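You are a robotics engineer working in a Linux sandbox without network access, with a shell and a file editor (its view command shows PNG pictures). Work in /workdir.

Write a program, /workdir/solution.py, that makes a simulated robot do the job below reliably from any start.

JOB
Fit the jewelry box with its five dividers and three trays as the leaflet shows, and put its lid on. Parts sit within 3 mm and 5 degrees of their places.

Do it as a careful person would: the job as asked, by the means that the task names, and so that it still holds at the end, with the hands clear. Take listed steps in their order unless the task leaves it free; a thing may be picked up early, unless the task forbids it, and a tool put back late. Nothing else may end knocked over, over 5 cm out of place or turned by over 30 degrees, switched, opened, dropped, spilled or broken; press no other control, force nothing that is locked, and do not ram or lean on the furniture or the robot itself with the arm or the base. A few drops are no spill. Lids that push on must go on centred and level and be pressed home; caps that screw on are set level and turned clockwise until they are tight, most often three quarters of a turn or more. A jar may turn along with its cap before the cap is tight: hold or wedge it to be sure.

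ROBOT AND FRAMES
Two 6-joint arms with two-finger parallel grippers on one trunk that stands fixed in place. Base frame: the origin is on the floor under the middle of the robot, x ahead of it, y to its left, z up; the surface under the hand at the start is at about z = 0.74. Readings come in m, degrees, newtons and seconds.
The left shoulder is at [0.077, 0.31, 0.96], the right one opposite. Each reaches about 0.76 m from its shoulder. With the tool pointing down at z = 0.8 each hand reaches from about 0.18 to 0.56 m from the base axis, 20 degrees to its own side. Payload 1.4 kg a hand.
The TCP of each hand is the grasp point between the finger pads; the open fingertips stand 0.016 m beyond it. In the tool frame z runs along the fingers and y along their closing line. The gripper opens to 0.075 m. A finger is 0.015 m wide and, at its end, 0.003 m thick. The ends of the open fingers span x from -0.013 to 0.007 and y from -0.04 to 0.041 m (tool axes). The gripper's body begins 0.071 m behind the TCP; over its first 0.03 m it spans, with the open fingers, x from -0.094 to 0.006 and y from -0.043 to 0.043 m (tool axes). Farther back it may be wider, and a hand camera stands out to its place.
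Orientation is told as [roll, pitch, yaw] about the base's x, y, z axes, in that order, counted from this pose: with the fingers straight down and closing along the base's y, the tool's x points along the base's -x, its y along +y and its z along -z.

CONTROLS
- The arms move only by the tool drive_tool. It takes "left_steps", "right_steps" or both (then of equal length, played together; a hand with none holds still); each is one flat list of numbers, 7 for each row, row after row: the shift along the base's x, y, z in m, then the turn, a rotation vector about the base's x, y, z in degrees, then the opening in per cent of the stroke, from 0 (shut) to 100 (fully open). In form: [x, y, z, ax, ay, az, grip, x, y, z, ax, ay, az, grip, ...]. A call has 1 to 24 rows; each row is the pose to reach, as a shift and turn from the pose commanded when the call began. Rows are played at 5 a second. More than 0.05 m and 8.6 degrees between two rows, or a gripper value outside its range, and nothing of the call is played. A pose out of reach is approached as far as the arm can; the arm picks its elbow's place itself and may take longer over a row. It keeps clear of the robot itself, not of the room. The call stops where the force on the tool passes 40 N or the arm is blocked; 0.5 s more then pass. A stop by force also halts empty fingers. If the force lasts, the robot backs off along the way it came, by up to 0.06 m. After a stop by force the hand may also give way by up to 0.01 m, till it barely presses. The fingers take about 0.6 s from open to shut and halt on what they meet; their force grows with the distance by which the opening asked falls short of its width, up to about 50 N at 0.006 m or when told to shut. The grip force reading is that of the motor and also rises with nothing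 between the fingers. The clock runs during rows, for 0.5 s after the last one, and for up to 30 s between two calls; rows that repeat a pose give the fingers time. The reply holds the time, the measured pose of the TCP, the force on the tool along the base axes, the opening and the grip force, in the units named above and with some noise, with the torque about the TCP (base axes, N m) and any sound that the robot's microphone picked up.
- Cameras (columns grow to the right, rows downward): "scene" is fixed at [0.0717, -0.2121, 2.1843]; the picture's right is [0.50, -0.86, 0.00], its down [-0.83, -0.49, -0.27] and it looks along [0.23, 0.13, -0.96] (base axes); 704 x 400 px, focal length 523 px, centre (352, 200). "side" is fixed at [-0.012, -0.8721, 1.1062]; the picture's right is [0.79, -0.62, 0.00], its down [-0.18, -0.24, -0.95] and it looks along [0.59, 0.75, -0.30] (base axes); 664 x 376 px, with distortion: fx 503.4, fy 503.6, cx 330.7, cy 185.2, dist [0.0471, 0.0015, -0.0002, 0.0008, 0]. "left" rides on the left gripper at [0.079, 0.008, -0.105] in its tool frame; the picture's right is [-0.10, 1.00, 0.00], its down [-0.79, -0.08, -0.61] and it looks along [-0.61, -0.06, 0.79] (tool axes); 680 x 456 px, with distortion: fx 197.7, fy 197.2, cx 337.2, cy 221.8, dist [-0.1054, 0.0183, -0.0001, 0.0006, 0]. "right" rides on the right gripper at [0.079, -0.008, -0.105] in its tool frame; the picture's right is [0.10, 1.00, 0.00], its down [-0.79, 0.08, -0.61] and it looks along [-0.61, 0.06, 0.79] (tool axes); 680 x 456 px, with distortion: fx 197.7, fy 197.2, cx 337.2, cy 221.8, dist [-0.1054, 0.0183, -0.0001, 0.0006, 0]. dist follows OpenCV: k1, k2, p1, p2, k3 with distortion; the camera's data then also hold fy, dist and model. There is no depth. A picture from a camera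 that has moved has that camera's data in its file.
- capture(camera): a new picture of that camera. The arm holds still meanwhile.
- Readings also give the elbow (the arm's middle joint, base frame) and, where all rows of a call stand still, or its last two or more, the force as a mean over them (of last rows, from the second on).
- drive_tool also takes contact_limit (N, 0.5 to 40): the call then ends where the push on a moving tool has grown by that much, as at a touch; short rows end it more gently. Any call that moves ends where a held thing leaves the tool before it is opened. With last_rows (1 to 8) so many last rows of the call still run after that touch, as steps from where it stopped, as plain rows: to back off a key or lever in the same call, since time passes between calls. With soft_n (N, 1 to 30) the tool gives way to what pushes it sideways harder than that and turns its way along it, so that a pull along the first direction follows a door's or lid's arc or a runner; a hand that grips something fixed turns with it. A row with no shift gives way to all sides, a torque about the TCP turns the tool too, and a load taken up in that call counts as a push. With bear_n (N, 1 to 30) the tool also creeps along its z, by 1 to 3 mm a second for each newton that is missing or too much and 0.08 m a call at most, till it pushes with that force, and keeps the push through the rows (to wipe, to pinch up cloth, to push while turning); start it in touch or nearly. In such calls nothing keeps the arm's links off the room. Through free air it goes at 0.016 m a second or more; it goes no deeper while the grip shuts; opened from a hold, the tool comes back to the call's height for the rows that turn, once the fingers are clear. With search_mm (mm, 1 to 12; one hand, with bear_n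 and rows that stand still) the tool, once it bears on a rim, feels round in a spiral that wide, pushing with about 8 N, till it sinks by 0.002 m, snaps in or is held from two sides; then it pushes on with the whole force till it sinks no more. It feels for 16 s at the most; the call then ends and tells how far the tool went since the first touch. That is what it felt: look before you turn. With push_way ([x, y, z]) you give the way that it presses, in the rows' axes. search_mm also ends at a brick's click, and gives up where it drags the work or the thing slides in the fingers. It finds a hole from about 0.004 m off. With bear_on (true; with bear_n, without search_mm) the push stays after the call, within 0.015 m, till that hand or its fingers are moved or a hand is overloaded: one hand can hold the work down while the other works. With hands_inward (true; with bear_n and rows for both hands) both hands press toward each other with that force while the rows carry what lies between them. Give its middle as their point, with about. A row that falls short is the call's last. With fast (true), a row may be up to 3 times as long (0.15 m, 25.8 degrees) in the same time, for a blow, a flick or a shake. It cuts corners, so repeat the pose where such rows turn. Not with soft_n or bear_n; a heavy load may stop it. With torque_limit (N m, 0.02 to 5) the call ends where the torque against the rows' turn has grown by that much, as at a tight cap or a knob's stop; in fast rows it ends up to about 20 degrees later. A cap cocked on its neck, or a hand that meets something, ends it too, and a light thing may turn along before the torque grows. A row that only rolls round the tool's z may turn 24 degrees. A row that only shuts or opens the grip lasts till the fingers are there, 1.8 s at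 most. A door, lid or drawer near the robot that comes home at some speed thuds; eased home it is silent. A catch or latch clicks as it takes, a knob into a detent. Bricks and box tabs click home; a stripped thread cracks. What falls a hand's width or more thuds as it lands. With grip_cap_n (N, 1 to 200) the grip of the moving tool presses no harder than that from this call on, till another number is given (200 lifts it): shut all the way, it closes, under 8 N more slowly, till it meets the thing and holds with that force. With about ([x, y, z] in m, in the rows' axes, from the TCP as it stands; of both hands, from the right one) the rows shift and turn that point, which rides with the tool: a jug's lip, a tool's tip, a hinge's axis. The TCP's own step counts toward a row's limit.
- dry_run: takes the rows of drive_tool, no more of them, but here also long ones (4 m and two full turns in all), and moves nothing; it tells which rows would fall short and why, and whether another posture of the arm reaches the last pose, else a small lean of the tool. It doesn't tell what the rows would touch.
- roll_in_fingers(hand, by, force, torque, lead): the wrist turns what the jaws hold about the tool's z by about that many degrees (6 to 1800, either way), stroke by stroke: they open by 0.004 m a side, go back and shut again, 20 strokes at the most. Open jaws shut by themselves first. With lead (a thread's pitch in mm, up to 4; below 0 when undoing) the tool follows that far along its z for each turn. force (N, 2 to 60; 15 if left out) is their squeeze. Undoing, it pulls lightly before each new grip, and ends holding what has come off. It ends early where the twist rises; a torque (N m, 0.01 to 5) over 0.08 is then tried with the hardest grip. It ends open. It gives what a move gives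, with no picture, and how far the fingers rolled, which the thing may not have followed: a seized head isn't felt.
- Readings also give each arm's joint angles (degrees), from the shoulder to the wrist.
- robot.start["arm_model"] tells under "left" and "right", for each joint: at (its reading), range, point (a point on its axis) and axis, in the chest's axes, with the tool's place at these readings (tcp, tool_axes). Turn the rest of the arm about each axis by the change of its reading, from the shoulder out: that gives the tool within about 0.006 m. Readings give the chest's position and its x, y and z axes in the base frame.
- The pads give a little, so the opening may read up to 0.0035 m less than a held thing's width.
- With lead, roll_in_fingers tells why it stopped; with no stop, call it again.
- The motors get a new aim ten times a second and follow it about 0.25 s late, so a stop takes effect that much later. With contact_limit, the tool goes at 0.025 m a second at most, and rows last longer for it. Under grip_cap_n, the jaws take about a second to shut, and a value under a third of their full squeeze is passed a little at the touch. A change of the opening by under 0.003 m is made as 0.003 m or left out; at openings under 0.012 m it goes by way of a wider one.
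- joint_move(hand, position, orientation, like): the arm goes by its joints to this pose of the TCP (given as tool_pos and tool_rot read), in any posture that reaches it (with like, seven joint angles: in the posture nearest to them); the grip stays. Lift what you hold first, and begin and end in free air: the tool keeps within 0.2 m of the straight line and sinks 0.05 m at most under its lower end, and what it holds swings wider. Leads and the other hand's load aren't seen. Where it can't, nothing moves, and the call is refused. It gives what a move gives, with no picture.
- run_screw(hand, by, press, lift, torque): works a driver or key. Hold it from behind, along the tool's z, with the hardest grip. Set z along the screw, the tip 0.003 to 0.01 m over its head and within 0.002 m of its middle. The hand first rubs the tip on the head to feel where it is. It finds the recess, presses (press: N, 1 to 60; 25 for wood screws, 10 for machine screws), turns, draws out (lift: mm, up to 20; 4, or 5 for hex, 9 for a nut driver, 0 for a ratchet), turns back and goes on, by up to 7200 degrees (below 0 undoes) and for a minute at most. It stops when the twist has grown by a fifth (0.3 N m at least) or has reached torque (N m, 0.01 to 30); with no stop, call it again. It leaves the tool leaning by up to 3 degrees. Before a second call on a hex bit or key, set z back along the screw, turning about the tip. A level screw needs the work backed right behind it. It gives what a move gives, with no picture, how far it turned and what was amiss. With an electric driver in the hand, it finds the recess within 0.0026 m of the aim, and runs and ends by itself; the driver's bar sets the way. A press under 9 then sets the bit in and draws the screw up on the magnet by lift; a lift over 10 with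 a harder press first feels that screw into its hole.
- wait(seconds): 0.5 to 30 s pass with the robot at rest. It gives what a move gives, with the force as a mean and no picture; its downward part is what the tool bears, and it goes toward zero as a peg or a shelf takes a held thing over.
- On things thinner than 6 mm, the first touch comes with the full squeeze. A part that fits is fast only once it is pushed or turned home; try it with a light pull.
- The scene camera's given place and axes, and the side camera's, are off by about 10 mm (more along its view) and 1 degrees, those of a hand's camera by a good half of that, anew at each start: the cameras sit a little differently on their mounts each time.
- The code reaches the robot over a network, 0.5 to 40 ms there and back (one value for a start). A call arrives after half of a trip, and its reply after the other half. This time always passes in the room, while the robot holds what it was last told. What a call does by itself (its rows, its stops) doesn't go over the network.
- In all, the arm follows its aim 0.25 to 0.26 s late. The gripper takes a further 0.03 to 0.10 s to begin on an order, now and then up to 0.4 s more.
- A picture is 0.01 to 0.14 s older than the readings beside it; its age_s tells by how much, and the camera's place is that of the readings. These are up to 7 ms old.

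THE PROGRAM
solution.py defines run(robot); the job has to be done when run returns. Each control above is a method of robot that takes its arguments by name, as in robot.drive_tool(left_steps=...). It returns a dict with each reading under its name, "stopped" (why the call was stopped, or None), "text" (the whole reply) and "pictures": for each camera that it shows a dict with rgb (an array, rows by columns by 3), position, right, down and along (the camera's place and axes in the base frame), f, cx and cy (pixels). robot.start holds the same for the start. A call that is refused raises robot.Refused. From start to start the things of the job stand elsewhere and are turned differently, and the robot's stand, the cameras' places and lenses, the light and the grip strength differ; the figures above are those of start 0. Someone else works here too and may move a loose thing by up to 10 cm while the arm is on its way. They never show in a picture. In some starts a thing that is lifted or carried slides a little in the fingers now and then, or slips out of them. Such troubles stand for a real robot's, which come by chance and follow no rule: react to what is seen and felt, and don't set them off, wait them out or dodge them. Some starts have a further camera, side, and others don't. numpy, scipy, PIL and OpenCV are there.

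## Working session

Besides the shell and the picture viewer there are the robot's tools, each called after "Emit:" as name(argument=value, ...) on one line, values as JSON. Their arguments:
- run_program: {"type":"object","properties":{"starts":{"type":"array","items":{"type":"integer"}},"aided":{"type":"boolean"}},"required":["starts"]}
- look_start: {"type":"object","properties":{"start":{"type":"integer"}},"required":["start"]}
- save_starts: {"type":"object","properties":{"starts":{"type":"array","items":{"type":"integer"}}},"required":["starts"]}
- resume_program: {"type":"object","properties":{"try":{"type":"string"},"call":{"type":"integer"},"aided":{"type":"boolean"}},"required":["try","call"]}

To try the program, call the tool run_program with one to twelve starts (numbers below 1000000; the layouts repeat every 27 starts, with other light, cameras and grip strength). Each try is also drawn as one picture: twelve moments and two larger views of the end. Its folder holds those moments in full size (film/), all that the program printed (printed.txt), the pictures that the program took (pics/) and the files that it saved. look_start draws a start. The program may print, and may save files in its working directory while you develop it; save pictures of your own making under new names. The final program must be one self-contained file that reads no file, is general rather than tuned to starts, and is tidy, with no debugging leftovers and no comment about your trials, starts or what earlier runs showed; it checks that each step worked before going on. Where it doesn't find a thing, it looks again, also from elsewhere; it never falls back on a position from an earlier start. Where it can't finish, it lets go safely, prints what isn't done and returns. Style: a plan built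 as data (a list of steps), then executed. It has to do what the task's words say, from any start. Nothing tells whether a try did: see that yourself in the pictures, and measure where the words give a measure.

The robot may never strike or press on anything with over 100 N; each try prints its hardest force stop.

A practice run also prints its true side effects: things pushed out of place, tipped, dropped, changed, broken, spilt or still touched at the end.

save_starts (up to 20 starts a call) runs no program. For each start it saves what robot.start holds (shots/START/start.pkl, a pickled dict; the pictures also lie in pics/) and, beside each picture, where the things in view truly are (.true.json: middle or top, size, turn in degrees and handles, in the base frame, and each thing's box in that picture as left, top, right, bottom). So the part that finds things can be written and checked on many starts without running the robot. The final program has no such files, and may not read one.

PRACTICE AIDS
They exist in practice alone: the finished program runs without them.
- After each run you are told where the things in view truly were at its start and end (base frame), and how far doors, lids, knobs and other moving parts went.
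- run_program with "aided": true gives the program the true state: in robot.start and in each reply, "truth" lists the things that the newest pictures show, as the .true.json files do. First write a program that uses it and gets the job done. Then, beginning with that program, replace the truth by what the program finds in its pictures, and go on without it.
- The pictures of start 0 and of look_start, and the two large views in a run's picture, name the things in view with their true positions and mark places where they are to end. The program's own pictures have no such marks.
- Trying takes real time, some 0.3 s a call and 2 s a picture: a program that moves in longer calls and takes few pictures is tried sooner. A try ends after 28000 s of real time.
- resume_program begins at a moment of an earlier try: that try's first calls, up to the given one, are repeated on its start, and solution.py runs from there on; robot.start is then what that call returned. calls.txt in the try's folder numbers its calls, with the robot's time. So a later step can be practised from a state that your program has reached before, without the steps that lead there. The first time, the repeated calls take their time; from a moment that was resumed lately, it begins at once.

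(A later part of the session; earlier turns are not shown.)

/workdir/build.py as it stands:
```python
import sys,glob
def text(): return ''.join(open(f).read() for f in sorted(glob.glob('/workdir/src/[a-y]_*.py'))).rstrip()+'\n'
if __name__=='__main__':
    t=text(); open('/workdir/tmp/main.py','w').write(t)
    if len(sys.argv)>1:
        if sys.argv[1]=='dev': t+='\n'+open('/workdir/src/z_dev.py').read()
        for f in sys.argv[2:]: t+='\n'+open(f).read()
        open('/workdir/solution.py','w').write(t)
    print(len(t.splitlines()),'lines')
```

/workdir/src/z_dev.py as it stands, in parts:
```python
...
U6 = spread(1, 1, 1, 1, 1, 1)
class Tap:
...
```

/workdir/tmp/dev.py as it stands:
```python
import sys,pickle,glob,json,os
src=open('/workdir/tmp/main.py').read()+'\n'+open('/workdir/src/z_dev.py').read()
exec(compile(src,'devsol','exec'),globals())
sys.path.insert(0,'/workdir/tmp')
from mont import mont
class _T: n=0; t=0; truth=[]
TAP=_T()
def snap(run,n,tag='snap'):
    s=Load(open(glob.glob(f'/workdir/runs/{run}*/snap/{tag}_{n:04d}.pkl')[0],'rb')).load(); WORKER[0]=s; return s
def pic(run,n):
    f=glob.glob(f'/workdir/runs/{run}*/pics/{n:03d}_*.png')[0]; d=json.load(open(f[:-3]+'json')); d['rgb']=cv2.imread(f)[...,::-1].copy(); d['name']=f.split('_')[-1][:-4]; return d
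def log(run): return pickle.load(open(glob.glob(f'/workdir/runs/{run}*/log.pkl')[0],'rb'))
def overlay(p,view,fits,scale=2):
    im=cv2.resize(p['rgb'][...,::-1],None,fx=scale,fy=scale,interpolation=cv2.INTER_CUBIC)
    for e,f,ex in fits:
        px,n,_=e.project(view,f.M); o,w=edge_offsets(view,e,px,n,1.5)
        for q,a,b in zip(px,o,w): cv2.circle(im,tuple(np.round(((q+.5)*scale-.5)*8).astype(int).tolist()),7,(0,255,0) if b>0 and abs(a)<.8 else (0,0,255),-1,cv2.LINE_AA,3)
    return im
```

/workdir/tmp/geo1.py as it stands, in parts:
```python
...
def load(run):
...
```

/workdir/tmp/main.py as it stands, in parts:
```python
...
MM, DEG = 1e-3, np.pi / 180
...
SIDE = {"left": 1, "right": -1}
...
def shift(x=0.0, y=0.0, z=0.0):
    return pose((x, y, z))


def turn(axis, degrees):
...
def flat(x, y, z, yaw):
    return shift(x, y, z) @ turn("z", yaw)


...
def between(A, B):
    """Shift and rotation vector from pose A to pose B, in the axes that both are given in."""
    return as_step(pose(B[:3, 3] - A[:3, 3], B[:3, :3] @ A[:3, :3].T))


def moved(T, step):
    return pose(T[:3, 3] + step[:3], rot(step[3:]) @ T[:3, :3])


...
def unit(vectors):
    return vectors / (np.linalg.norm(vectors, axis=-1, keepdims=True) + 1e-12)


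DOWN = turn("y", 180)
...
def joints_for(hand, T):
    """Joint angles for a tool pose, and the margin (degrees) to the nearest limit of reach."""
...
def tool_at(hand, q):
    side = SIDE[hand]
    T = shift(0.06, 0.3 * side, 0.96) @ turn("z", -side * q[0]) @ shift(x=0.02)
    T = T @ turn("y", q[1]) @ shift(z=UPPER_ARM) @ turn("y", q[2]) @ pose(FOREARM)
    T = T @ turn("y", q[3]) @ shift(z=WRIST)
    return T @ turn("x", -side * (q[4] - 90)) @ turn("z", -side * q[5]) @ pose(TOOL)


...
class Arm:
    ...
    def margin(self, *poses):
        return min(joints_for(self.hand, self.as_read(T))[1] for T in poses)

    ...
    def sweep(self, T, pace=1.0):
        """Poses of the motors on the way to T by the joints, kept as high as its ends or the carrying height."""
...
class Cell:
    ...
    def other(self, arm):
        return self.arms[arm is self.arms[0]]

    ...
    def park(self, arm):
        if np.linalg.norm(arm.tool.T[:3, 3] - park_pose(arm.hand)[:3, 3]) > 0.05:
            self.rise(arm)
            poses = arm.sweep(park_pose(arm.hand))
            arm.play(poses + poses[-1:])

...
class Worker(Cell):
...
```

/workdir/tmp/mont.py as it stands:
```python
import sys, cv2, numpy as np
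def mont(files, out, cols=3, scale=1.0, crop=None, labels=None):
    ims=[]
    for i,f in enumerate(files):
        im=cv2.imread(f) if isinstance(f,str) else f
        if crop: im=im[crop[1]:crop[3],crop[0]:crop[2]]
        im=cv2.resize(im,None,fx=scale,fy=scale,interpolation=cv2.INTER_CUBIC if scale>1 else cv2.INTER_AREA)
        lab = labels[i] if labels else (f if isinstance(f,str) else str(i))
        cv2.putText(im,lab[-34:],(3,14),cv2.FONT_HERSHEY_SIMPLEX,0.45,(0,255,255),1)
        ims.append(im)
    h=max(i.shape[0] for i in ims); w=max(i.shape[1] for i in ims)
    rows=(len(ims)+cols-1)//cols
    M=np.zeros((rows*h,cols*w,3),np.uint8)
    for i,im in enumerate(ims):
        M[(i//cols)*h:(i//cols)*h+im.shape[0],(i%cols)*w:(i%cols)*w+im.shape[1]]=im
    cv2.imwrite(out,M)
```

```bash
cd /workdir; cat > tmp/t_servo2.py <<'EOF'
from dev import *
np.set_printoptions(precision=2)
O=pickle.load(open(sys.argv[1],'rb'))
A=np.array([joints_for('left',o[1])[0] for o in O]); Q=np.array([joints_for('left',o[2])[0] for o in O]); J=np.array([np.delete(o[5],2) for o in O])
print('ik-reading mean',(Q-J).mean(0),'sd',(Q-J).std(0))
d=np.array([between(o[2],tool_at('left',j))/U6 for o,j in zip(O,J+(Q-J).mean(0))]); print('fk-read',d.mean(0),d.std(0))
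J=J+(Q-J).mean(0)
for k in list(range(7,50))+list(range(185,205)): print(k,O[k][0],'dA',A[k]-A[k-1],'lag',A[k]-J[k],'dq',(J[k]-J[k-1]).round(1))
for j in range(6):
    best=None
    for p in np.arange(0,1,.02):
      for b in np.arange(-.3,.3,.02):
        pred=A[1:,j]-b-np.clip(A[1:,j]-b-J[:-1,j],-p,p); e=(pred-J[1:,j])
        if best is None or e.std()+abs(e.mean())<best[0]: best=(e.std()+abs(e.mean()),p,b,e[-60:].std())
    print(j+1,np.round(best,2))
EOF
python tmp/t_servo2.py runs/009_start0/servo.pkl
```

```text
ik-reading mean [ 0.  0.  0.  0. -0. -0.] sd [0.03 0.06 0.1  0.08 0.04 0.04]
fk-read [ 0. -0.  0.  0.  0.  0.] [0.22 0.27 0.27 0.05 0.05 0.05]
7 rest dA [0. 0. 0. 0. 0. 0.] lag [-0.18  0.36 -0.49  0.03  0.5  -0.58] dq [0. 0. 0. 0. 0. 0.]
8 rest dA [0. 0. 0. 0. 0. 0.] lag [-0.18  0.36 -0.49  0.03  0.5  -0.58] dq [0. 0. 0. 0. 0. 0.]
9 r+ dA [-0.    0.17 -0.32  0.14  0.   -0.  ] lag [-0.19  0.43 -0.41  0.17  0.5  -0.58] dq [ 0.   0.1 -0.4  0.   0.   0. ]
10 r+ dA [-0.    0.17 -0.32  0.15  0.   -0.  ] lag [-0.09  0.51 -0.63  0.32  0.5  -0.59] dq [-0.1  0.1 -0.1  0.   0.   0. ]
11 r+ dA [-0.    0.17 -0.32  0.15  0.   -0.  ] lag [-0.09  0.48 -0.45  0.36  0.5  -0.59] dq [ 0.   0.2 -0.5  0.1  0.   0. ]
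12 r+ dA [-0.    0.17 -0.32  0.15  0.   -0.  ] lag [ 0.    0.35 -0.27  0.41  0.5  -0.5 ] dq [-0.1  0.3 -0.5  0.1  0.  -0.1]
13 r+ dA [-0.    0.18 -0.33  0.15  0.   -0.  ] lag [-0.    0.53 -0.5   0.46  0.5  -0.5 ] dq [ 0.   0.  -0.1  0.1  0.   0. ]
14 r+ dA [-0.    0.18 -0.33  0.15  0.   -0.  ] lag [-0.01  0.31 -0.23  0.41  0.5  -0.41] dq [ 0.   0.4 -0.6  0.2  0.  -0.1]
15 r+ dA [-0.    0.18 -0.33  0.15  0.   -0.  ] lag [-0.01  0.38 -0.36  0.37  0.5  -0.41] dq [ 0.   0.1 -0.2  0.2  0.   0. ]
16 r+ dA [-0.    0.18 -0.33  0.15  0.   -0.  ] lag [-0.02  0.26  0.01  0.22  0.5  -0.41] dq [ 0.   0.3 -0.7  0.3  0.   0. ]
17 r+ dA [-0.    0.18 -0.34  0.16  0.   -0.  ] lag [-0.02  0.25 -0.03  0.28  0.5  -0.42] dq [ 0.   0.2 -0.3  0.1  0.   0. ]
18 r+ dA [-0.    0.18 -0.34  0.16  0.   -0.  ] lag [-0.02  0.33 -0.37  0.44  0.5  -0.42] dq [0.  0.1 0.  0.  0.  0. ]
19 r- dA [ 0.   -0.18  0.34 -0.16  0.    0.  ] lag [-0.02  0.15 -0.03  0.28  0.5  -0.42] dq [0. 0. 0. 0. 0. 0.]
20 r- dA [ 0.   -0.18  0.34 -0.16  0.    0.  ] lag [-0.02  0.06  0.11  0.12  0.5  -0.41] dq [ 0.  -0.1  0.2  0.   0.   0. ]
21 r- dA [ 0.   -0.18  0.33 -0.15  0.    0.  ] lag [-0.01 -0.12 -0.06 -0.03  0.5  -0.41] dq [0.  0.  0.5 0.  0.  0. ]
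22 r- dA [ 0.   -0.18  0.33 -0.15  0.    0.  ] lag [-0.01 -0.29  0.27 -0.19  0.5  -0.41] dq [0. 0. 0. 0. 0. 0.]
23 r- dA [ 0.   -0.18  0.33 -0.15  0.    0.  ] lag [-0.   -0.37  0.2  -0.34  0.5  -0.4 ] dq [ 0.  -0.1  0.4  0.   0.   0. ]
24 r- dA [ 0.   -0.18  0.33 -0.15  0.    0.  ] lag [ 0.   -0.35  0.03 -0.39  0.5  -0.4 ] dq [ 0.  -0.2  0.5 -0.1  0.   0. ]
25 r- dA [ 0.   -0.17  0.32 -0.15  0.    0.  ] lag [ 0.01 -0.52  0.35 -0.44  0.5  -0.39] dq [ 0.   0.   0.  -0.1  0.   0. ]
26 r- dA [ 0.   -0.17  0.32 -0.15  0.    0.  ] lag [ 0.01 -0.59  0.47 -0.58  0.5  -0.39] dq [ 0.  -0.1  0.2  0.   0.   0. ]
27 r- dA [ 0.   -0.17  0.32 -0.15  0.    0.  ] lag [ 0.01 -0.57  0.39 -0.53  0.5  -0.38] dq [ 0.  -0.2  0.4 -0.2  0.   0. ]
28 r- dA [ 0.   -0.17  0.32 -0.14  0.    0.  ] lag [ 0.02 -0.54  0.31 -0.47  0.5  -0.38] dq [ 0.  -0.2  0.4 -0.2  0.   0. ]
29 r- dA [ 0.   -0.17  0.31 -0.14  0.    0.  ] lag [ 0.02 -0.51  0.52 -0.52  0.5  -0.38] dq [ 0.  -0.2  0.1 -0.1  0.   0. ]
30 r- dA [ 0.   -0.17  0.31 -0.14  0.    0.  ] lag [ 0.03 -0.67  0.53 -0.56  0.5  -0.37] dq [ 0.   0.   0.3 -0.1  0.   0. ]
31 r- dA [ 0.   -0.17  0.31 -0.14  0.    0.  ] lag [ 0.03 -0.84  0.84 -0.6   0.5  -0.37] dq [ 0.   0.   0.  -0.1  0.   0. ]
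32 r- dA [ 0.   -0.17  0.31 -0.14  0.    0.  ] lag [-0.06 -0.51  0.24 -0.54  0.5  -0.36] dq [ 0.1 -0.5  0.9 -0.2  0.   0. ]
33 r- dA [ 0.   -0.17  0.3  -0.14  0.    0.  ] lag [-0.06 -0.67  0.55 -0.58  0.5  -0.36] dq [ 0.   0.   0.  -0.1  0.   0. ]
34 r- dA [ 0.   -0.16  0.3  -0.14  0.    0.  ] lag [ 0.04 -0.64  0.65 -0.72  0.5  -0.35] dq [-0.1 -0.2  0.2  0.   0.   0. ]
35 r- dA [ 0.   -0.16  0.3  -0.14  0.    0.  ] lag [ 0.05 -0.5   0.35 -0.55  0.5  -0.35] dq [ 0.  -0.3  0.6 -0.3  0.   0. ]
36 r- dA [ 0.   -0.16  0.3  -0.14  0.    0.  ] lag [ 0.05 -0.66  0.65 -0.59  0.5  -0.34] dq [ 0.   0.   0.  -0.1  0.   0. ]
37 r- dA [ 0.   -0.16  0.3  -0.13  0.    0.  ] lag [ 0.06 -0.72  0.64 -0.52  0.5  -0.34] dq [ 0.  -0.1  0.3 -0.2  0.   0. ]
38 r- dA [ 0.   -0.16  0.29 -0.13  0.    0.  ] lag [-0.04 -0.48  0.13 -0.36  0.5  -0.34] dq [ 0.1 -0.4  0.8 -0.3  0.   0. ]
39 r+ dA [-0.    0.16 -0.29  0.13  0.   -0.  ] lag [-0.04 -0.32 -0.16 -0.12  0.5  -0.34] dq [ 0.   0.   0.  -0.1  0.   0. ]
40 r+ dA [-0.    0.16 -0.3   0.13  0.   -0.  ] lag [ 0.05 -0.16 -0.15  0.01  0.5  -0.34] dq [-0.1  0.  -0.3  0.   0.   0. ]
41 r+ dA [-0.    0.16 -0.3   0.14  0.   -0.  ] lag [ 0.05  0.   -0.45  0.15  0.5  -0.35] dq [0. 0. 0. 0. 0. 0.]
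42 r+ dA [-0.    0.16 -0.3   0.14  0.   -0.  ] lag [ 0.04  0.06 -0.15  0.18  0.4  -0.35] dq [ 0.   0.1 -0.6  0.1  0.1  0. ]
43 r+ dA [-0.    0.16 -0.3   0.14  0.   -0.  ] lag [ 0.04  0.23 -0.45  0.32  0.4  -0.36] dq [0. 0. 0. 0. 0. 0.]
44 r+ dA [-0.    0.17 -0.3   0.14  0.   -0.  ] lag [-0.06  0.39 -0.36  0.46  0.4  -0.36] dq [ 0.1  0.  -0.4  0.   0.   0. ]
45 r+ dA [-0.    0.17 -0.31  0.14  0.   -0.  ] lag [ 0.03  0.26 -0.06  0.3   0.4  -0.37] dq [-0.1  0.3 -0.6  0.3  0.   0. ]
46 r+ dA [-0.    0.17 -0.31  0.14  0.   -0.  ] lag [ 0.03  0.23 -0.07  0.24  0.4  -0.37] dq [ 0.   0.2 -0.3  0.2  0.   0. ]
47 r+ dA [-0.    0.17 -0.31  0.14  0.   -0.  ] lag [ 0.02  0.39 -0.38  0.38  0.4  -0.38] dq [0. 0. 0. 0. 0. 0.]
48 r+ dA [-0.    0.17 -0.31  0.14  0.   -0.  ] lag [ 0.02  0.16  0.01  0.33  0.4  -0.38] dq [ 0.   0.4 -0.7  0.2  0.   0. ]
49 z+ dA [ 0.   -0.01 -0.1   0.11  0.    0.  ] lag [ 0.02  0.15 -0.09  0.43  0.4  -0.38] dq [0. 0. 0. 0. 0. 0.]
185 rand dA [ 0.05 -0.09 -0.04 -0.    0.17  0.2 ] lag [ 0.07 -0.33  0.16 -0.48  0.47  0.02] dq [-0.1  0.   0.   0.   0.   0. ]
186 rand dA [-0.37 -0.49  1.12 -1.11 -0.28 -0.4 ] lag [-0.1  -0.22 -0.21 -0.09  0.19 -0.38] dq [-0.2 -0.6  1.5 -1.5  0.   0. ]
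187 rand dA [ 0.37 -1.09  2.39 -1.46 -0.05  0.21] lag [-0.03 -0.41  0.27 -0.55  0.14 -0.17] dq [ 0.3 -0.9  1.9 -1.   0.   0. ]
188 rand dA [-0.01  0.56 -1.01  0.83  0.64  0.14] lag [-0.04  0.05 -0.23  0.18  0.18 -0.03] dq [ 0.   0.1 -0.5  0.1  0.6  0. ]
189 rand dA [-0.19  0.16 -0.22 -0.2  -0.31 -0.13] lag [-0.03  0.    0.45 -0.31 -0.03 -0.16] dq [-0.2  0.2 -0.9  0.3 -0.1  0. ]
190 rand dA [ 0.22  0.29 -0.59  0.7   0.06  0.31] lag [-0.01  0.29 -0.04  0.38  0.03  0.15] dq [ 0.2  0.  -0.1  0.   0.   0. ]
191 rand dA [ 0.3   0.11 -0.49  0.47  0.71  0.83] lag [-0.01  0.2   0.08  0.15  0.35  0.58] dq [ 0.3  0.2 -0.6  0.7  0.4  0.4]
192 rand dA [-0.58  1.11 -2.2   1.51 -0.76 -0.03] lag [-0.19  0.51 -0.52  0.66 -0.31  0.44] dq [-0.4  0.8 -1.6  1.  -0.1  0.1]
193 rand dA [-0.46 -0.3   0.35 -0.44 -0.43 -0.6 ] lag [-0.15 -0.09  0.33 -0.18 -0.64 -0.16] dq [-0.5  0.3 -0.5  0.4 -0.1  0. ]
194 rand dA [ 0.49 -1.03  1.87 -0.98  0.59 -0.14] lag [ 0.14 -0.72  0.7  -0.66 -0.05 -0.29] dq [ 0.2 -0.4  1.5 -0.5  0.   0. ]
195 rand dA [ 0.19  0.33 -1.17  0.89 -0.34 -0.08] lag [ 0.02 -0.49  0.33  0.13 -0.39 -0.38] dq [ 0.3  0.1 -0.8  0.1  0.   0. ]
196 rand dA [-0.61 -0.44  0.69 -0.73 -0.69 -0.42] lag [ 0.11 -0.23 -0.08 -0.2  -0.18 -0.4 ] dq [-0.7 -0.7  1.1 -0.4 -0.9 -0.4]
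197 rand dA [ 0.05  0.1  -0.61  0.18 -0.03  0.28] lag [ 0.06 -0.13 -0.29 -0.03 -0.21 -0.12] dq [ 0.1  0.  -0.4  0.   0.   0. ]
198 rand dA [-0.12 -0.86  1.89 -0.98  0.1  -0.77] lag [ 0.04 -0.29 -0.1  -0.31 -0.11 -0.2 ] dq [-0.1 -0.7  1.7 -0.7  0.  -0.7]
199 rand dA [0.43 0.06 0.09 0.24 0.79 1.08] lag [ 0.17 -0.13  0.09  0.04  0.58  0.48] dq [ 0.3 -0.1 -0.1 -0.1  0.1  0.4]
200 rand dA [-0.23 -0.2   0.71 -0.45 -0.34 -0.03] lag [ 0.04 -0.33  0.1  -0.31  0.24  0.46] dq [-0.1  0.   0.7 -0.1  0.   0. ]
201 rand dA [-0.01  0.6  -0.59 -0.06 -0.51  0.12] lag [-0.07  0.18 -0.29 -0.17 -0.17  0.37] dq [ 0.1  0.1 -0.2 -0.2 -0.1  0.2]
202 rand dA [ 0.23 -0.12 -0.16 -0.09 -0.    0.16] lag [ 0.06  0.05 -0.15 -0.26 -0.17  0.34] dq [ 0.1  0.  -0.3  0.   0.   0.2]
203 rand dA [ 0.3  -0.52  1.28 -0.46  0.26  0.08] lag [ 0.15 -0.37  0.32 -0.42  0.08  0.32] dq [ 0.2 -0.1  0.8 -0.3  0.   0.1]
204 rand dA [-0.01  1.72 -3.58  2.5   0.13  0.22] lag [ 0.04  0.25 -0.25  0.68  0.21  0.44] dq [ 0.1  1.1 -3.   1.4  0.   0.1]
1 [0.06 0.08 0.   0.08]
2 [ 0.11  0.42 -0.08  0.18]
3 [0.25 0.24 0.02 0.35]
4 [ 0.14  0.46 -0.02  0.21]
5 [0.06 0.4  0.08 0.12]
6 [ 0.05  0.46 -0.04  0.07]
```

```bash
cd /workdir; cat > tmp/x_servo.py <<'EOF'
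def run(robot):
    global TAP
    TAP = Tap(robot); w = Worker(TAP); out = []
    rng = np.random.default_rng(0)
    for a, T0_ in ((w.arms[0], flat(0.42, 0.03, 0.86, -90) @ DOWN), (w.arms[1], flat(0.42, -0.03, 0.87, 0) @ turn('y', -15) @ DOWN)):
        h = a.hand
        if a.margin(T0_) < 2: T0_ = T0_ @ turn('z', 180)
        w.park(w.other(a))
        p = a.sweep(T0_); a.play(p + p[-1:])
        play = np.array([0.08, 0.40, 0.24, 0.45, 0.42, 0.46]); sag = np.zeros(6)
        ang = lambda: np.delete(np.array(TAP.last[h + '_joint angles']), 2)
        def rec(tag, T): out.append((h, tag, a.aim.copy(), a.read.copy(), ang(), T.copy()))
        def go(dq, T, tag, rows=1, hold='keep', learn=True):
            nonlocal sag
            q = ang(); mv = abs(dq) > 0.03; A0 = joints_for(h, a.aim)[0]
            base = np.where(mv, q + np.sign(dq) * play + sag, A0 if hold == 'keep' else q + sag)
            a.play([tool_at(h, base + np.where(mv, dq, 0) * (k + 1) / rows) for k in range(rows)])
            if learn: sag = sag + 0.25 * mv * (joints_for(h, a.aim)[0] - ang() - sag - np.sign(dq) * play)
            rec(tag, T)
        def jac(q): return np.array([between(tool_at(h, q), tool_at(h, q + 0.01 * e)) / 0.01 for e in np.eye(6)]).T
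        def trim(T, js, tag, hold):
            dq = np.zeros(6); dq[js] = np.linalg.solve(jac(ang())[[0, 1, 5]][:, js], between(a.read, T)[[0, 1, 5]])
            go(dq, T, tag, hold=hold, learn=False)
        for trial in range(16):
            T = moved(T0_, rng.normal(0, 1, 6) * [2, 2, 0, .4, .4, .6] * U6)
            v = trial % 4
            U = shift(z=0.008) @ T; go(joints_for(h, U)[0] - ang(), U, 'up', 2)
            go(joints_for(h, T)[0] - ang(), T, 'arrive', 3)
            for k in range(3):
                if v == 0: a.play([moved(a.aim, 0.6 * between(a.read, T))]); rec('cart%d' % k, T)
                if v == 1: trim(T, [0, 3, 5], 'j146k%d' % k, 'keep')
                if v == 2: trim(T, [0, 3, 5], 'j146c%d' % k, 'centre')
                if v == 3: trim(T, [3, 4, 5], 'j456k%d' % k, 'keep')
            D = shift(z=-0.004) @ a.read
            if v == 0: a.play([shift(z=-0.002) @ a.aim, shift(z=-0.004) @ a.aim]); rec('down-cart', D)
            elif v == 1: go(joints_for(h, D)[0] - joints_for(h, a.read)[0], D, 'down-lead', 2)
            else:
                dq = np.zeros(6); dq[1] = -0.004 / jac(ang())[2, 1]
                go(dq, tool_at(h, joints_for(h, a.read)[0] + dq), 'down-j2' + 'ck'[v - 2], 2, 'centre' if v == 2 else 'keep', False)
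        print(h, 'sag', sag.round(2).tolist())
    pickle.dump(out, open('servo.pkl', 'wb')); print('ok')
EOF
python build.py dev tmp/x_servo.py
cat > tmp/t_servo3.py <<'EOF'
from dev import *
import collections
np.set_printoptions(precision=2)
for f in sys.argv[1:]:
  O=pickle.load(open(f,'rb')); D=collections.defaultdict(list)
  for h,tag,a,rd,J,T in O:
    r=unit(np.r_[T[:2,3]-[0.06,0.3*SIDE[h]],0]); t=np.array([-r[1],r[0],0]); B=np.array([r,t,[0,0,1]])
    e=between(T,rd)/U6; D[h,tag].append(np.r_[B@e[:3],B@e[3:]])
  for k in sorted(D): v=np.array(D[k]); print(k,'rms',np.sqrt((v**2).mean(0)),'radial',v[:6,0].round(1))
EOF
```

```text
1562 lines
```

Emit:
run_program(starts=[3,11])

```text
start 3: the program ran to its end; ended at 188 s after 198 calls; force stops 0; side effects: none; picture: runs/010_start3/film.png
truly, at the start (base frame, m): jewelry box middle [0.455, 0.001, 0.771], turned -109.0 degrees; long divider middle [0.54, 0.309, 0.763], turned -92.0 degrees; long divider middle [0.588, 0.307, 0.763], turned -92.0 degrees; short divider middle [0.396, 0.313, 0.763], turned -92.0 degrees; short divider middle [0.444, 0.311, 0.763], turned -92.0 degrees; short divider middle [0.492, 0.31, 0.763], turned -92.0 degrees; red-lined tray middle [0.333, -0.467, 0.756], turned -180.0 degrees; green-lined tray middle [0.355, -0.231, 0.758], turned 130.0 degrees; blue-lined tray middle [0.413, -0.346, 0.758], turned -85.0 degrees; jewelry box lid middle [0.597, -0.353, 0.766], turned 11.0 degrees; tray board middle [0.495, -0.34, 0.744], turned -85.0 degrees; divider board middle [0.516, 0.309, 0.749], turned -92.0 degrees
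truly, at the end (base frame, m): jewelry box middle [0.455, 0.001, 0.771], turned -109.0 degrees; long divider middle [0.54, 0.309, 0.763], turned -92.0 degrees; long divider middle [0.588, 0.307, 0.763], turned -92.0 degrees; short divider middle [0.396, 0.313, 0.763], turned -92.0 degrees; short divider middle [0.444, 0.311, 0.763], turned -92.0 degrees; short divider middle [0.492, 0.31, 0.763], turned -92.0 degrees; red-lined tray middle [0.333, -0.467, 0.756], turned -180.0 degrees; green-lined tray middle [0.355, -0.231, 0.758], turned 130.0 degrees; blue-lined tray middle [0.413, -0.346, 0.758], turned -85.0 degrees; jewelry box lid middle [0.597, -0.353, 0.766], turned 11.0 degrees; tray board middle [0.495, -0.34, 0.744], turned -85.0 degrees; divider board middle [0.516, 0.309, 0.749], turned -92.0 degrees; jewelry box leaflet middle [0.808, -0.011, 0.873], turned -86.0 degrees
left sag [-0.01, -0.16, 0.2, -0.09, 0.01, -0.03]
right sag [0.0, 0.18, -0.54, 0.27, 0.12, -0.04]
ok

start 11: the program ran to its end; ended at 192 s after 199 calls; force stops 0; side effects: none; picture: runs/010_start11/film.png
truly, at the start (base frame, m): jewelry box middle [0.498, 0.061, 0.771], turned -88.0 degrees; long divider middle [0.561, 0.401, 0.763], turned -87.0 degrees; long divider middle [0.609, 0.403, 0.763], turned -87.0 degrees; short divider middle [0.418, 0.395, 0.763], turned -87.0 degrees; short divider middle [0.466, 0.397, 0.763], turned -87.0 degrees; short divider middle [0.513, 0.399, 0.763], turned -87.0 degrees; red-lined tray middle [0.38, -0.322, 0.758], turned 36.0 degrees; green-lined tray middle [0.291, -0.048, 0.749], turned 23.0 degrees; blue-lined tray middle [0.454, -0.219, 0.758], turned -91.0 degrees; jewelry box lid middle [0.616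, -0.303, 0.766], turned 92.0 degrees; tray board middle [0.536, -0.22, 0.744], turned -91.0 degrees; divider board middle [0.537, 0.4, 0.749], turned -87.0 degrees
truly, at the end (base frame, m): jewelry box middle [0.498, 0.061, 0.771], turned -88.0 degrees; long divider middle [0.561, 0.401, 0.763], turned -87.0 degrees; long divider middle [0.609, 0.403, 0.763], turned -87.0 degrees; short divider middle [0.418, 0.395, 0.763], turned -87.0 degrees; short divider middle [0.466, 0.397, 0.763], turned -87.0 degrees; short divider middle [0.513, 0.399, 0.763], turned -87.0 degrees; red-lined tray middle [0.38, -0.322, 0.758], turned 36.0 degrees; green-lined tray middle [0.291, -0.048, 0.749], turned 23.0 degrees; blue-lined tray middle [0.454, -0.219, 0.758], turned -91.0 degrees; jewelry box lid middle [0.616, -0.303, 0.766], turned 92.0 degrees; tray board middle [0.536, -0.22, 0.744], turned -91.0 degrees; divider board middle [0.537, 0.4, 0.749], turned -87.0 degrees; jewelry box leaflet middle [0.82, 0.08, 0.873], turned -90.0 degrees
left sag [0.04, -0.13, 0.08, -0.02, 0.03, -0.1]
right sag [0.02, -0.14, -0.16, 0.17, 0.19, -0.04]
ok
```

```bash
cd /workdir; python tmp/t_servo3.py runs/010_start3/servo.pkl runs/010_start11/servo.pkl
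```

```text
('left', 'arrive') rms [1.13 0.52 1.05 0.14 0.28 0.13] radial [-0.7 -1.3 -1.9 -1.5 -2.1 -1.3]
('left', 'cart0') rms [0.57 0.47 1.32 0.07 0.25 0.12] radial [-0.4  0.9 -0.5 -0.2]
('left', 'cart1') rms [1.22 0.42 2.05 0.07 0.27 0.12] radial [-1.4  1.5 -0.1  1.3]
('left', 'cart2') rms [1.11 0.34 1.33 0.07 0.19 0.16] radial [ 0.9  0.8  1.9 -0.3]
('left', 'down-cart') rms [1.48 0.6  2.03 0.04 0.34 0.09] radial [-0.1 -2.4 -1.4 -1. ]
('left', 'down-j2c') rms [1.1  0.36 0.36 0.04 0.15 0.05] radial [-1.8 -0.5  1.   0.5]
('left', 'down-j2k') rms [1.28 0.3  1.16 0.14 0.38 0.09] radial [-0.6 -1.2 -2.1 -0.5]
('left', 'down-lead') rms [0.95 0.54 1.91 0.06 0.44 0.12] radial [-0.7 -1.8 -0.1 -0.2]
('left', 'j146c0') rms [1.64 0.48 1.84 0.17 0.42 0.11] radial [0.2 2.  1.6 2.1]
('left', 'j146c1') rms [0.44 0.46 2.37 0.21 0.15 0.05] radial [-0.3 -0.2  0.7  0.3]
('left', 'j146c2') rms [1.87 0.44 3.36 0.23 0.39 0.13] radial [ 1.1  3.5 -0.3 -0.1]
('left', 'j146k0') rms [1.83 0.64 2.66 0.13 0.47 0.12] radial [-0.1  0.1 -2.4 -2.7]
('left', 'j146k1') rms [1.51 0.29 2.05 0.1  0.28 0.07] radial [0.2 0.2 2.1 2.1]
('left', 'j146k2') rms [1.2  0.82 3.08 0.04 0.35 0.08] radial [-1.4 -1.9 -0.3 -0.4]
('left', 'j456k0') rms [1.1  0.86 1.33 0.18 0.3  0.13] radial [ 0.9 -1.8 -0.4  0.8]
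('left', 'j456k1') rms [1.6  0.41 1.49 0.08 0.34 0.06] radial [-1.6  0.1  2.7  0.1]
('left', 'j456k2') rms [1.01 0.21 1.56 0.26 0.34 0.11] radial [-0.5 -0.2 -1.9 -0.4]
('left', 'up') rms [1.51 0.55 1.43 0.22 0.41 0.15] radial [0.2 1.3 2.5 1.4 1.5 1.2]
('right', 'arrive') rms [1.51 0.75 1.39 0.09 0.36 0.17] radial [-1.6 -2.2 -1.5 -1.6 -0.8 -1.3]
('right', 'cart0') rms [0.87 0.48 1.47 0.07 0.22 0.08] radial [-0.9  1.3 -0.2 -0.7]
('right', 'cart1') rms [0.7  0.32 1.36 0.06 0.1  0.12] radial [ 1.  -0.2  0.2  1. ]
('right', 'cart2') rms [1.05 0.28 1.29 0.12 0.11 0.14] radial [ 1.2 -0.6  1.2  1. ]
('right', 'down-cart') rms [1.68 0.54 1.69 0.04 0.27 0.08] radial [-1.9 -2.2 -1.2 -1.3]
('right', 'down-j2c') rms [0.83 0.18 0.86 0.07 0.18 0.02] radial [-0.9 -1.1 -0.8 -0.3]
('right', 'down-j2k') rms [1.13 0.32 1.98 0.17 0.3  0.05] radial [ 0.2  1.5 -1.1 -1.2]
('right', 'down-lead') rms [1.26 0.57 1.01 0.05 0.15 0.1 ] radial [-0.8 -1.8 -1.1 -1. ]
('right', 'j146c0') rms [0.59 0.34 1.28 0.09 0.14 0.06] radial [ 0.  -0.2  0.8 -0.8]
('right', 'j146c1') rms [0.53 0.49 1.15 0.12 0.17 0.08] radial [ 0.2  0.8  0.1 -0.7]
('right', 'j146c2') rms [0.86 0.9  1.29 0.09 0.09 0.12] radial [-0.2 -0.3  1.6 -0.6]
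('right', 'j146k0') rms [0.4  0.97 2.27 0.07 0.27 0.16] radial [ 0.2 -0.7 -0.4 -0.1]
('right', 'j146k1') rms [1.23 0.48 3.1  0.13 0.23 0.12] radial [-2.1 -0.5  0.9 -0.8]
('right', 'j146k2') rms [1.03 0.61 2.88 0.19 0.31 0.13] radial [ 1.  -0.5 -0.1  1.7]
('right', 'j456k0') rms [0.82 0.38 2.32 0.25 0.24 0.12] radial [ 1.1 -1.2 -0.3  0.1]
('right', 'j456k1') rms [1.03 0.66 3.05 0.3  0.37 0.09] radial [-1.8 -0.5 -0.4  0.7]
('right', 'j456k2') rms [0.48 0.55 2.72 0.3  0.31 0.07] radial [-0.9 -0.1 -0.3  0.2]
('right', 'up') rms [1.6  0.74 1.51 0.2  0.46 0.27] radial [ 0.3  1.6  1.9  1.5  1.3 -0.7]
('left', 'arrive') rms [1.1  0.54 1.24 0.11 0.26 0.15] radial [-0.8 -1.9 -0.6 -1.  -1.  -1.2]
('left', 'cart0') rms [1.   0.46 1.49 0.14 0.22 0.14] radial [ 0.2  1.9  0.3 -0.5]
('left', 'cart1') rms [1.78 0.68 2.21 0.17 0.46 0.14] radial [ 1.1 -1.   3.2 -0.3]
('left', 'cart2') rms [1.39 0.69 1.85 0.11 0.38 0.23] radial [ 0.7 -0.2  2.3  1.4]
('left', 'down-cart') rms [2.11 0.27 1.65 0.04 0.41 0.07] radial [-3.1 -0.9 -2.4 -1.2]
('left', 'down-j2c') rms [0.91 0.37 1.04 0.06 0.25 0.07] radial [-1.5 -0.6  0.6 -0.5]
('left', 'down-j2k') rms [1.64 0.39 2.79 0.24 0.37 0.07] radial [ 0.1  1.2 -3.   0.3]
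('left', 'down-lead') rms [1.21 0.55 1.07 0.1  0.21 0.05] radial [-1.3 -1.7 -1.  -0.1]
('left', 'j146c0') rms [0.75 0.67 0.68 0.14 0.1  0.11] radial [ 1.4 -0.2  0.6  0. ]
('left', 'j146c1') rms [0.94 0.43 1.1  0.12 0.2  0.08] radial [ 0.8  1.2  1.  -0.6]
('left', 'j146c2') rms [0.98 0.47 0.91 0.13 0.3  0.1 ] radial [0.7 0.8 0.2 1.6]
('left', 'j146k0') rms [1.56 0.62 2.15 0.1  0.43 0.23] radial [-0.6 -0.3 -2.3 -2. ]
('left', 'j146k1') rms [1.19 0.26 2.65 0.15 0.29 0.17] radial [ 0.6 -0.1  0.3 -2.3]
('left', 'j146k2') rms [1.1  0.47 2.43 0.21 0.15 0.2 ] radial [0.4 0.1 0.1 2.2]
('left', 'j456k0') rms [0.74 0.32 2.01 0.28 0.24 0.06] radial [1.1 0.1 0.9 0.4]
('left', 'j456k1') rms [1.72 0.66 3.01 0.35 0.45 0.07] radial [-2.5 -2.1  0.2 -1.2]
('left', 'j456k2') rms [1.26 0.69 2.69 0.35 0.3  0.09] radial [-0.9  2.1 -0.2  1. ]
('left', 'up') rms [1.58 0.41 1.6  0.16 0.3  0.27] radial [0.1 0.9 1.6 0.9 1.5 2.3]
('right', 'arrive') rms [1.43 0.76 1.3  0.09 0.37 0.12] radial [-2.  -0.8 -1.8 -2.3 -0.6 -1.2]
('right', 'cart0') rms [0.61 0.36 1.5  0.02 0.19 0.13] radial [ 0.1 -0.  -0.1 -1.2]
('right', 'cart1') rms [1.23 0.26 2.3  0.05 0.26 0.14] radial [ 0.3 -2.4 -0.   0.5]
('right', 'cart2') rms [1.83 0.34 0.65 0.04 0.32 0.09] radial [ 2.2  2.6 -0.1  1.2]
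('right', 'down-cart') rms [1.66 0.42 1.41 0.03 0.33 0.05] radial [-2.1 -1.9 -0.6 -1.6]
('right', 'down-j2c') rms [1.1  0.33 0.86 0.05 0.07 0.09] radial [-1.4  1.3  0.8 -0.8]
('right', 'down-j2k') rms [1.13 0.52 1.35 0.11 0.33 0.11] radial [-1.6  1.6  0.2 -0.2]
('right', 'down-lead') rms [1.25 0.56 1.32 0.04 0.32 0.08] radial [-0.7 -2.1 -1.2 -0.4]
('right', 'j146c0') rms [1.44 0.73 0.94 0.12 0.22 0.15] radial [ 1.7 -0.2  2.3  0.3]
('right', 'j146c1') rms [0.58 0.32 1.33 0.12 0.14 0.08] radial [ 1.1 -0.1  0.4 -0. ]
('right', 'j146c2') rms [1.   0.89 1.25 0.15 0.27 0.07] radial [-0.4 -1.8 -0.8  0.1]
('right', 'j146k0') rms [1.15 0.7  2.09 0.04 0.37 0.09] radial [-1.5 -0.8 -0.8 -1.3]
('right', 'j146k1') rms [1.17 0.6  2.9  0.1  0.31 0.07] radial [-0.9 -0.7 -1.9  0.6]
('right', 'j146k2') rms [1.68 0.41 2.97 0.09 0.42 0.09] radial [-0.6 -0.7  2.  -2.6]
('right', 'j456k0') rms [0.32 0.37 2.   0.3  0.19 0.11] radial [-0.3 -0.2 -0.5 -0. ]
('right', 'j456k1') rms [0.71 0.62 2.83 0.32 0.22 0.07] radial [ 0.  -1.4 -0.3  0.1]
('right', 'j456k2') rms [0.35 0.56 2.68 0.25 0.02 0.11] radial [ 0.5  0.4  0.2 -0. ]
('right', 'up') rms [1.73 0.7  1.26 0.17 0.43 0.18] radial [-0.7  2.2  1.1  2.   2.8  0.2]
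```

```bash
cd /workdir; cat > tmp/t_servo4.py <<'EOF'
from dev import *
np.set_printoptions(precision=2)
O=pickle.load(open(sys.argv[1],'rb'))
for k in range(int(sys.argv[2]),int(sys.argv[3])):
    h,tag,a,rd,J,T=O[k]; A=joints_for(h,a)[0]; A0=joints_for(h,O[k-1][2])[0]
    r=unit(np.r_[T[:2,3]-[0.06,0.3*SIDE[h]],0]); t=np.array([-r[1],r[0],0]); B=np.array([r,t,[0,0,1]])
    print('%-9s'%tag,'dA',A-A0,'dq',(J-O[k-1][4]).round(1),'lag',A-J,'e',(B@between(T,rd)[:3]/MM).round(1))
print(J)
EOF
python tmp/t_servo4.py runs/010_start3/servo.pkl 6 66
```

```text
up        dA [-0.66 -1.07 -1.94  2.87 -1.24 -0.87] dq [-0.5 -1.  -1.4  1.7 -0.2 -0.6] lag [-0.04 -0.46  0.25  0.21 -0.48 -0.49] e [1.3 0.5 2.1]
arrive    dA [ 0.17  1.02  2.05 -2.62 -0.03 -0.01] dq [ 0.1  0.3  2.1 -1.8  0.  -0.1] lag [ 0.03  0.27  0.2  -0.61 -0.51 -0.4 ] e [-1.3  0.1 -1.3]
j146k0    dA [-0.   -0.    0.   -0.24  0.    0.99] dq [-0.1  0.   0.1 -0.4 -0.2  0. ] lag [ 0.13  0.27  0.1  -0.45 -0.31  0.6 ] e [-0.1 -0.3 -1.8]
j146k1    dA [-0.26 -0.    0.   -0.1   0.   -0.05] dq [-0.1  0.1 -0.1  0.   0.   0. ] lag [-0.04  0.17  0.2  -0.55 -0.31  0.55] e [ 0.2  0.5 -2.1]
j146k2    dA [ 0.18 -0.    0.    0.99  0.    0.  ] dq [ 0.2  0.   0.5 -0.1  0.   0.1] lag [-0.06  0.17 -0.3   0.54 -0.31  0.45] e [-1.4 -0.3 -3.6]
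down-lead dA [ 0.    0.29  1.25 -1.85  0.    0.  ] dq [-0.1  0.7  0.2 -0.4  0.   0.1] lag [ 0.04 -0.25  0.75 -0.91 -0.31  0.35] e [-0.7  0.1 -2. ]
up        dA [ 0.92 -2.5  -1.16  2.89  0.96  0.62] dq [ 0.9 -2.4 -0.4  1.3  0.2  0.4] lag [ 0.06 -0.35 -0.01  0.68  0.44  0.58] e [ 2.5 -0.2  2.3]
arrive    dA [ 0.    1.12  1.88 -2.43  0.    0.03] dq [ 0.1  0.4  2.1 -1.5  0.1  0.4] lag [-0.04  0.37 -0.23 -0.25  0.34  0.2 ] e [-1.9 -0.6 -1.8]
j146c0    dA [-0.14 -0.5   0.25 -0.62 -0.34 -0.87] dq [ 0.   0.1  0.  -0.5  0.  -0.1] lag [-0.17 -0.23  0.02 -0.36  0.01 -0.57] e [ 0.2 -0.8 -2.3]
j146c1    dA [ 0.   0.1  0.   0.9  0.  -0.2] dq [-0.1  0.  -0.1  0.2  0.  -0.1] lag [-0.07 -0.13  0.12  0.34  0.01 -0.67] e [-0.3  0.5 -2.4]
j146c2    dA [ 0.2  -0.   -0.1  -0.85  0.    0.14] dq [ 0.   0.  -0.3  0.  -0.1  0. ] lag [ 0.13 -0.13  0.32 -0.51  0.11 -0.53] e [ 1.1 -0.4 -1.7]
down-j2c  dA [-0.14  0.94 -0.3   0.51 -0.1   0.49] dq [ 0.   0.2  0.6 -0.1  0.1  0. ] lag [-0.01  0.61 -0.58  0.1  -0.09 -0.03] e [-1.8  0.4  0.4]
up        dA [-0.55  0.78 -4.5   4.25  1.11 -0.61] dq [-0.5  1.  -4.8  3.6  0.3 -0.4] lag [-0.06  0.39 -0.28  0.76  0.71 -0.25] e [ 1.4 -0.8  0.3]
arrive    dA [ 0.17  0.24  1.91 -2.48  0.07  0.98] dq [ 0.   0.2  1.8 -1.4  0.2  0.2] lag [ 0.11  0.43 -0.17 -0.32  0.59  0.53] e [-1.5 -0.1 -0.9]
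j456k0    dA [-0.   -0.    0.   -0.4   0.02  0.08] dq [ 0.   0.4 -0.6 -0.1  0.   0. ] lag [ 0.11  0.03  0.43 -0.62  0.6   0.61] e [ 0.9 -0.6 -1.4]
j456k1    dA [ 0.   -0.    0.    1.37  0.11  0.  ] dq [ 0.1 -0.1  0.4  0.2  0.2  0.2] lag [0.01 0.13 0.03 0.55 0.51 0.41] e [-1.6 -0.3 -2.4]
j456k2    dA [ 0.   -0.    0.   -1.29  0.17  0.  ] dq [ 0.1  0.1  0.  -0.2  0.3  0.1] lag [-0.09  0.03  0.03 -0.55  0.38  0.31] e [-0.5  0.3 -2.3]
down-j2k  dA [ 0.    0.84  0.   -0.    0.   -0.  ] dq [ 0.   0.3  0.5 -0.4  0.1  0.1] lag [-0.09  0.57 -0.47 -0.15  0.28  0.21] e [-0.6  0.  -1. ]
up        dA [-0.31 -1.94 -1.98  2.42 -1.86 -1.23] dq [-0.3 -0.8 -2.6  1.8 -0.9 -0.4] lag [-0.1  -0.57  0.15  0.47 -0.68 -0.62] e [1.5 0.9 1.3]
arrive    dA [ 0.    0.98  2.05 -2.57 -0.09 -0.05] dq [ 0.   0.1  2.6 -1.9 -0.2 -0.2] lag [-0.1   0.31 -0.4  -0.2  -0.57 -0.46] e [-2.1  0.7 -2.3]
cart0     dA [ 0.02 -0.01 -0.34  0.07 -0.06 -0.02] dq [ 0.   0.1 -0.7 -0.1  0.   0. ] lag [-0.08  0.2  -0.03 -0.03 -0.62 -0.48] e [ 0.9 -0.1 -0.9]
cart1     dA [-0.03 -0.04 -0.05  0.2  -0.07 -0.01] dq [ 0.   0.1 -0.1  0.   0.   0. ] lag [-0.1   0.07  0.01  0.17 -0.7  -0.49] e [ 1.5 -0.1 -0.6]
cart2     dA [-0.02 -0.04  0.    0.23 -0.07 -0.  ] dq [ 0.  -0.1  0.2  0.  -0.1  0. ] lag [-0.13  0.13 -0.18  0.4  -0.66 -0.5 ] e [ 0.8 -0.3 -0.9]
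down-cart dA [ 0.    0.13  0.68 -0.81  0.    0.  ] dq [ 0.   0.   0.8 -0.3  0.   0. ] lag [-0.13  0.26 -0.31 -0.1  -0.66 -0.5 ] e [-2.4  0.7  0.9]
up        dA [ 0.62 -1.03 -2.32  3.4   1.26  1.48] dq [ 0.4 -0.6 -2.   2.3  0.2  0.6] lag [ 0.1  -0.17 -0.62  1.    0.4   0.38] e [ 1.2 -0.1  1.4]
arrive    dA [ 0.    1.09  1.86 -2.44  0.   -0.94] dq [ 0.1  0.5  1.6 -1.3  0.   0. ] lag [-0.    0.41 -0.36 -0.15  0.4  -0.56] e [-1.3 -0.6 -1.2]
j146k0    dA [-0.15 -0.    0.   -0.36  0.   -0.02] dq [-0.1  0.3 -0.4  0.   0.1 -0.1] lag [-0.06  0.11  0.04 -0.5   0.3  -0.47] e [ 0.1  0.1 -2. ]
j146k1    dA [ 0.  0.  0. -0.  0.  0.] dq [0. 0. 0. 0. 0. 0.] lag [-0.06  0.11  0.04 -0.5   0.3  -0.47] e [ 0.2  0.1 -2. ]
j146k2    dA [ 0.   -0.    0.    1.25  0.    0.  ] dq [-0.1  0.   0.1  0.3 -0.1 -0.2] lag [ 0.04  0.11 -0.06  0.45  0.4  -0.27] e [-1.9  1.2 -2.1]
down-lead dA [ 0.    0.42  0.66 -1.45  0.    0.  ] dq [ 0.1  0.6  0.7 -0.6  0.1  0.1] lag [-0.06 -0.07 -0.1  -0.41  0.3  -0.37] e [-1.8 -0.8 -3.2]
up        dA [ 0.28 -1.51 -2.67  2.85  0.68  1.74] dq [ 0.2 -1.5 -2.2  1.6  0.5  0.8] lag [ 0.02 -0.08 -0.57  0.84  0.47  0.56] e [ 1.9 -0.9  2.8]
arrive    dA [-0.18  1.12  1.92 -2.5   0.02  0.04] dq [-0.1  0.6  1.5 -1.4  0.1  0.1] lag [-0.05  0.44 -0.15 -0.26  0.39  0.5 ] e [-0.2  0.6  0.3]
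j146c0    dA [ 0.2  -0.44 -0.18 -0.01 -0.41  0.04] dq [ 0.1  0.  -0.5  0.   0.   0.1] lag [ 0.05  0.    0.17 -0.27 -0.01  0.44] e [ 2.  -0.4  2.1]
j146c1    dA [-0.05  0.   -0.5   1.44  0.   -1.01] dq [ 0.  -0.1  0.2  0.2  0.   0. ] lag [-0.    0.1  -0.53  0.97 -0.01 -0.57] e [-0.2 -0.6  1.8]
j146c2    dA [-0.15 -0.1   0.2  -1.23  0.    0.06] dq [-0.2  0.2 -1.1  0.4 -0.1 -0.3] lag [ 0.05 -0.2   0.77 -0.65  0.09 -0.21] e [3.5 0.6 5.1]
down-j2c  dA [-0.05  1.13 -1.1   0.89 -0.1   0.22] dq [0.1 0.5 0.1 0.  0.1 0. ] lag [-0.1   0.43 -0.43  0.23 -0.11  0.  ] e [-0.5 -0.5 -0.1]
up        dA [-0.87  0.3  -2.47  2.81 -1.6  -0.88] dq [-0.8  0.5 -2.7  2.5 -1.  -0.5] lag [-0.17  0.24 -0.2   0.54 -0.71 -0.38] e [0.7 0.4 0.5]
arrive    dA [-0.02 -0.    2.08 -2.61 -0.07  0.94] dq [-0.1  0.2  1.6 -1.5 -0.2  0. ] lag [-0.1   0.04  0.27 -0.58 -0.58  0.56] e [-0.3 -0.1  0.2]
j456k0    dA [ 0.   -0.    0.    0.17  0.97  0.02] dq [ 0.  -0.1  0.5 -0.2  0.1  0.1] lag [-0.1   0.14 -0.23 -0.2   0.29  0.48] e [-1.8  1.1 -1.3]
j456k1    dA [-0.   -0.   -0.   -0.57 -1.14  0.  ] dq [ 0.   0.1 -0.2 -0.3 -0.2  0. ] lag [-0.1   0.04 -0.03 -0.48 -0.66  0.48] e [ 0.1  0.  -1.2]
j456k2    dA [ 0.   -0.   -0.    1.07  0.    0.  ] dq [ 0.   0.  -0.2  0.3 -0.1  0.1] lag [-0.1   0.04  0.17  0.3  -0.56  0.38] e [-0.2 -0.1 -0.5]
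down-j2k  dA [ 0.    0.86  0.   -0.    0.    0.  ] dq [-0.1  0.8 -0.2  0.4 -0.2  0. ] lag [ 0.    0.09  0.37 -0.1  -0.36  0.38] e [-1.2 -0.3 -1.6]
up        dA [ 0.   -2.78  0.46 -0.57  1.11 -1.78] dq [ 0.1 -2.4  0.8 -0.4  0.4 -1. ] lag [-0.1  -0.28  0.03 -0.27  0.35 -0.4 ] e [-0.1 -0.9  0.6]
arrive    dA [-0.08  1.04  1.45 -1.64  0.01  0.  ] dq [-0.1  0.2  1.9 -1.8  0.  -0.1] lag [-0.08  0.56 -0.42 -0.12  0.36 -0.3 ] e [-0.8  0.2 -0.3]
cart0     dA [ 0.01  0.17 -0.34  0.18  0.01  0.07] dq [ 0.   0.2 -0.2  0.   0.  -0.1] lag [-0.07  0.53 -0.56  0.07  0.37 -0.13] e [-0.5  0.1 -1.3]
cart1     dA [-0.   -0.   -0.18  0.11  0.    0.11] dq [ 0.   0.  -0.1  0.   0.   0. ] lag [-0.07  0.52 -0.64  0.17  0.37 -0.02] e [-0.1 -0.1 -1.1]
cart2     dA [-0.01  0.02 -0.19  0.17  0.01  0.11] dq [ 0.   0.2 -0.5  0.1  0.   0. ] lag [-0.08  0.34 -0.33  0.25  0.38  0.09] e [ 1.9 -0.2 -0.1]
down-cart dA [ 0.    0.13  0.68 -0.81  0.    0.  ] dq [ 0.   0.1  0.4 -0.2  0.   0. ] lag [-0.08  0.37 -0.05 -0.36  0.38  0.09] e [-1.4  0.6  1.3]
up        dA [ 1.18 -2.3   0.46  2.13  0.88  0.86] dq [ 0.9 -1.5  0.2  1.3  0.6  0.4] lag [ 0.2  -0.43  0.21  0.46  0.66  0.55] e [ 0.4 -0.2  0.1]
arrive    dA [ 0.03  1.02  1.46 -2.58  0.08  0.01] dq [ 0.1  0.5  1.2 -1.3  0.   0.2] lag [ 0.13  0.08  0.47 -0.81  0.74  0.36] e [-0.5 -0.6 -0.2]
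j146k0    dA [-0.25 -0.    0.    0.3   0.   -1.06] dq [-0.2 -0.1  0.9 -0.5  0.  -0.2] lag [ 0.08  0.18 -0.43 -0.01  0.74 -0.5 ] e [-2.4  1.2 -3.3]
j146k1    dA [ 0.16  0.   -0.   -1.    0.   -0.  ] dq [ 0.2  0.  -0.5 -0.6  0.2 -0.1] lag [ 0.04  0.18  0.07 -0.41  0.54 -0.41] e [ 2.1  0.1 -2.2]
j146k2    dA [ 0.   -0.    0.    1.36  0.    1.02] dq [0.  0.  0.4 0.2 0.2 0.2] lag [ 0.04  0.18 -0.33  0.75  0.34  0.41] e [-0.3  0.3 -3.1]
down-lead dA [ 0.    0.31  1.09 -1.98  0.    0.  ] dq [ 0.1  0.4  0.4 -0.6  0.   0.3] lag [-0.06  0.09  0.36 -0.63  0.34  0.11] e [-0.1 -0.7 -0.5]
up        dA [-0.19  0.59 -5.19  4.94 -1.52 -0.8 ] dq [-0.1  0.4 -4.7  3.5 -0.5 -0.2] lag [-0.15  0.28 -0.13  0.81 -0.68 -0.49] e [2.4 0.2 0.4]
arrive    dA [-0.02  0.2   1.98 -2.46 -0.08 -0.01] dq [ 0.   0.2  1.8 -1.3  0.   0. ] lag [-0.18  0.28  0.05 -0.35 -0.76 -0.51] e [-0.7  0.3 -0.7]
j146c0    dA [ 0.15 -0.4  -0.11 -0.21  0.67  1.03] dq [ 0.   0.  -0.4 -0.1  0.1  0.1] lag [-0.02 -0.12  0.34 -0.46 -0.19  0.42] e [1.6 0.1 1.1]
j146c1    dA [ 0.11  0.   -0.4   1.37  0.1  -0.43] dq [ 0.1  0.  -0.3  0.5  0.   0.1] lag [-0.01 -0.12  0.24  0.41 -0.09 -0.11] e [ 0.7 -0.5  2.7]
j146c2    dA [-0.15  0.   -0.3   0.3   0.   -0.47] dq [ 0.   0.  -0.1  0.4  0.  -0.1] lag [-0.15 -0.12  0.04  0.32 -0.09 -0.48] e [-0.3  0.1  3. ]
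down-j2c  dA [ 0.13  0.93 -0.1  -0.24  0.    0.47] dq [-0.1  0.8 -0.4  0.1  0.   0. ] lag [ 0.08  0.01  0.34 -0.03 -0.09 -0.01] e [ 1.  -0.  -0.1]
[ 41.4  52.5  56.3  71.8  90.2 -48.7]
```

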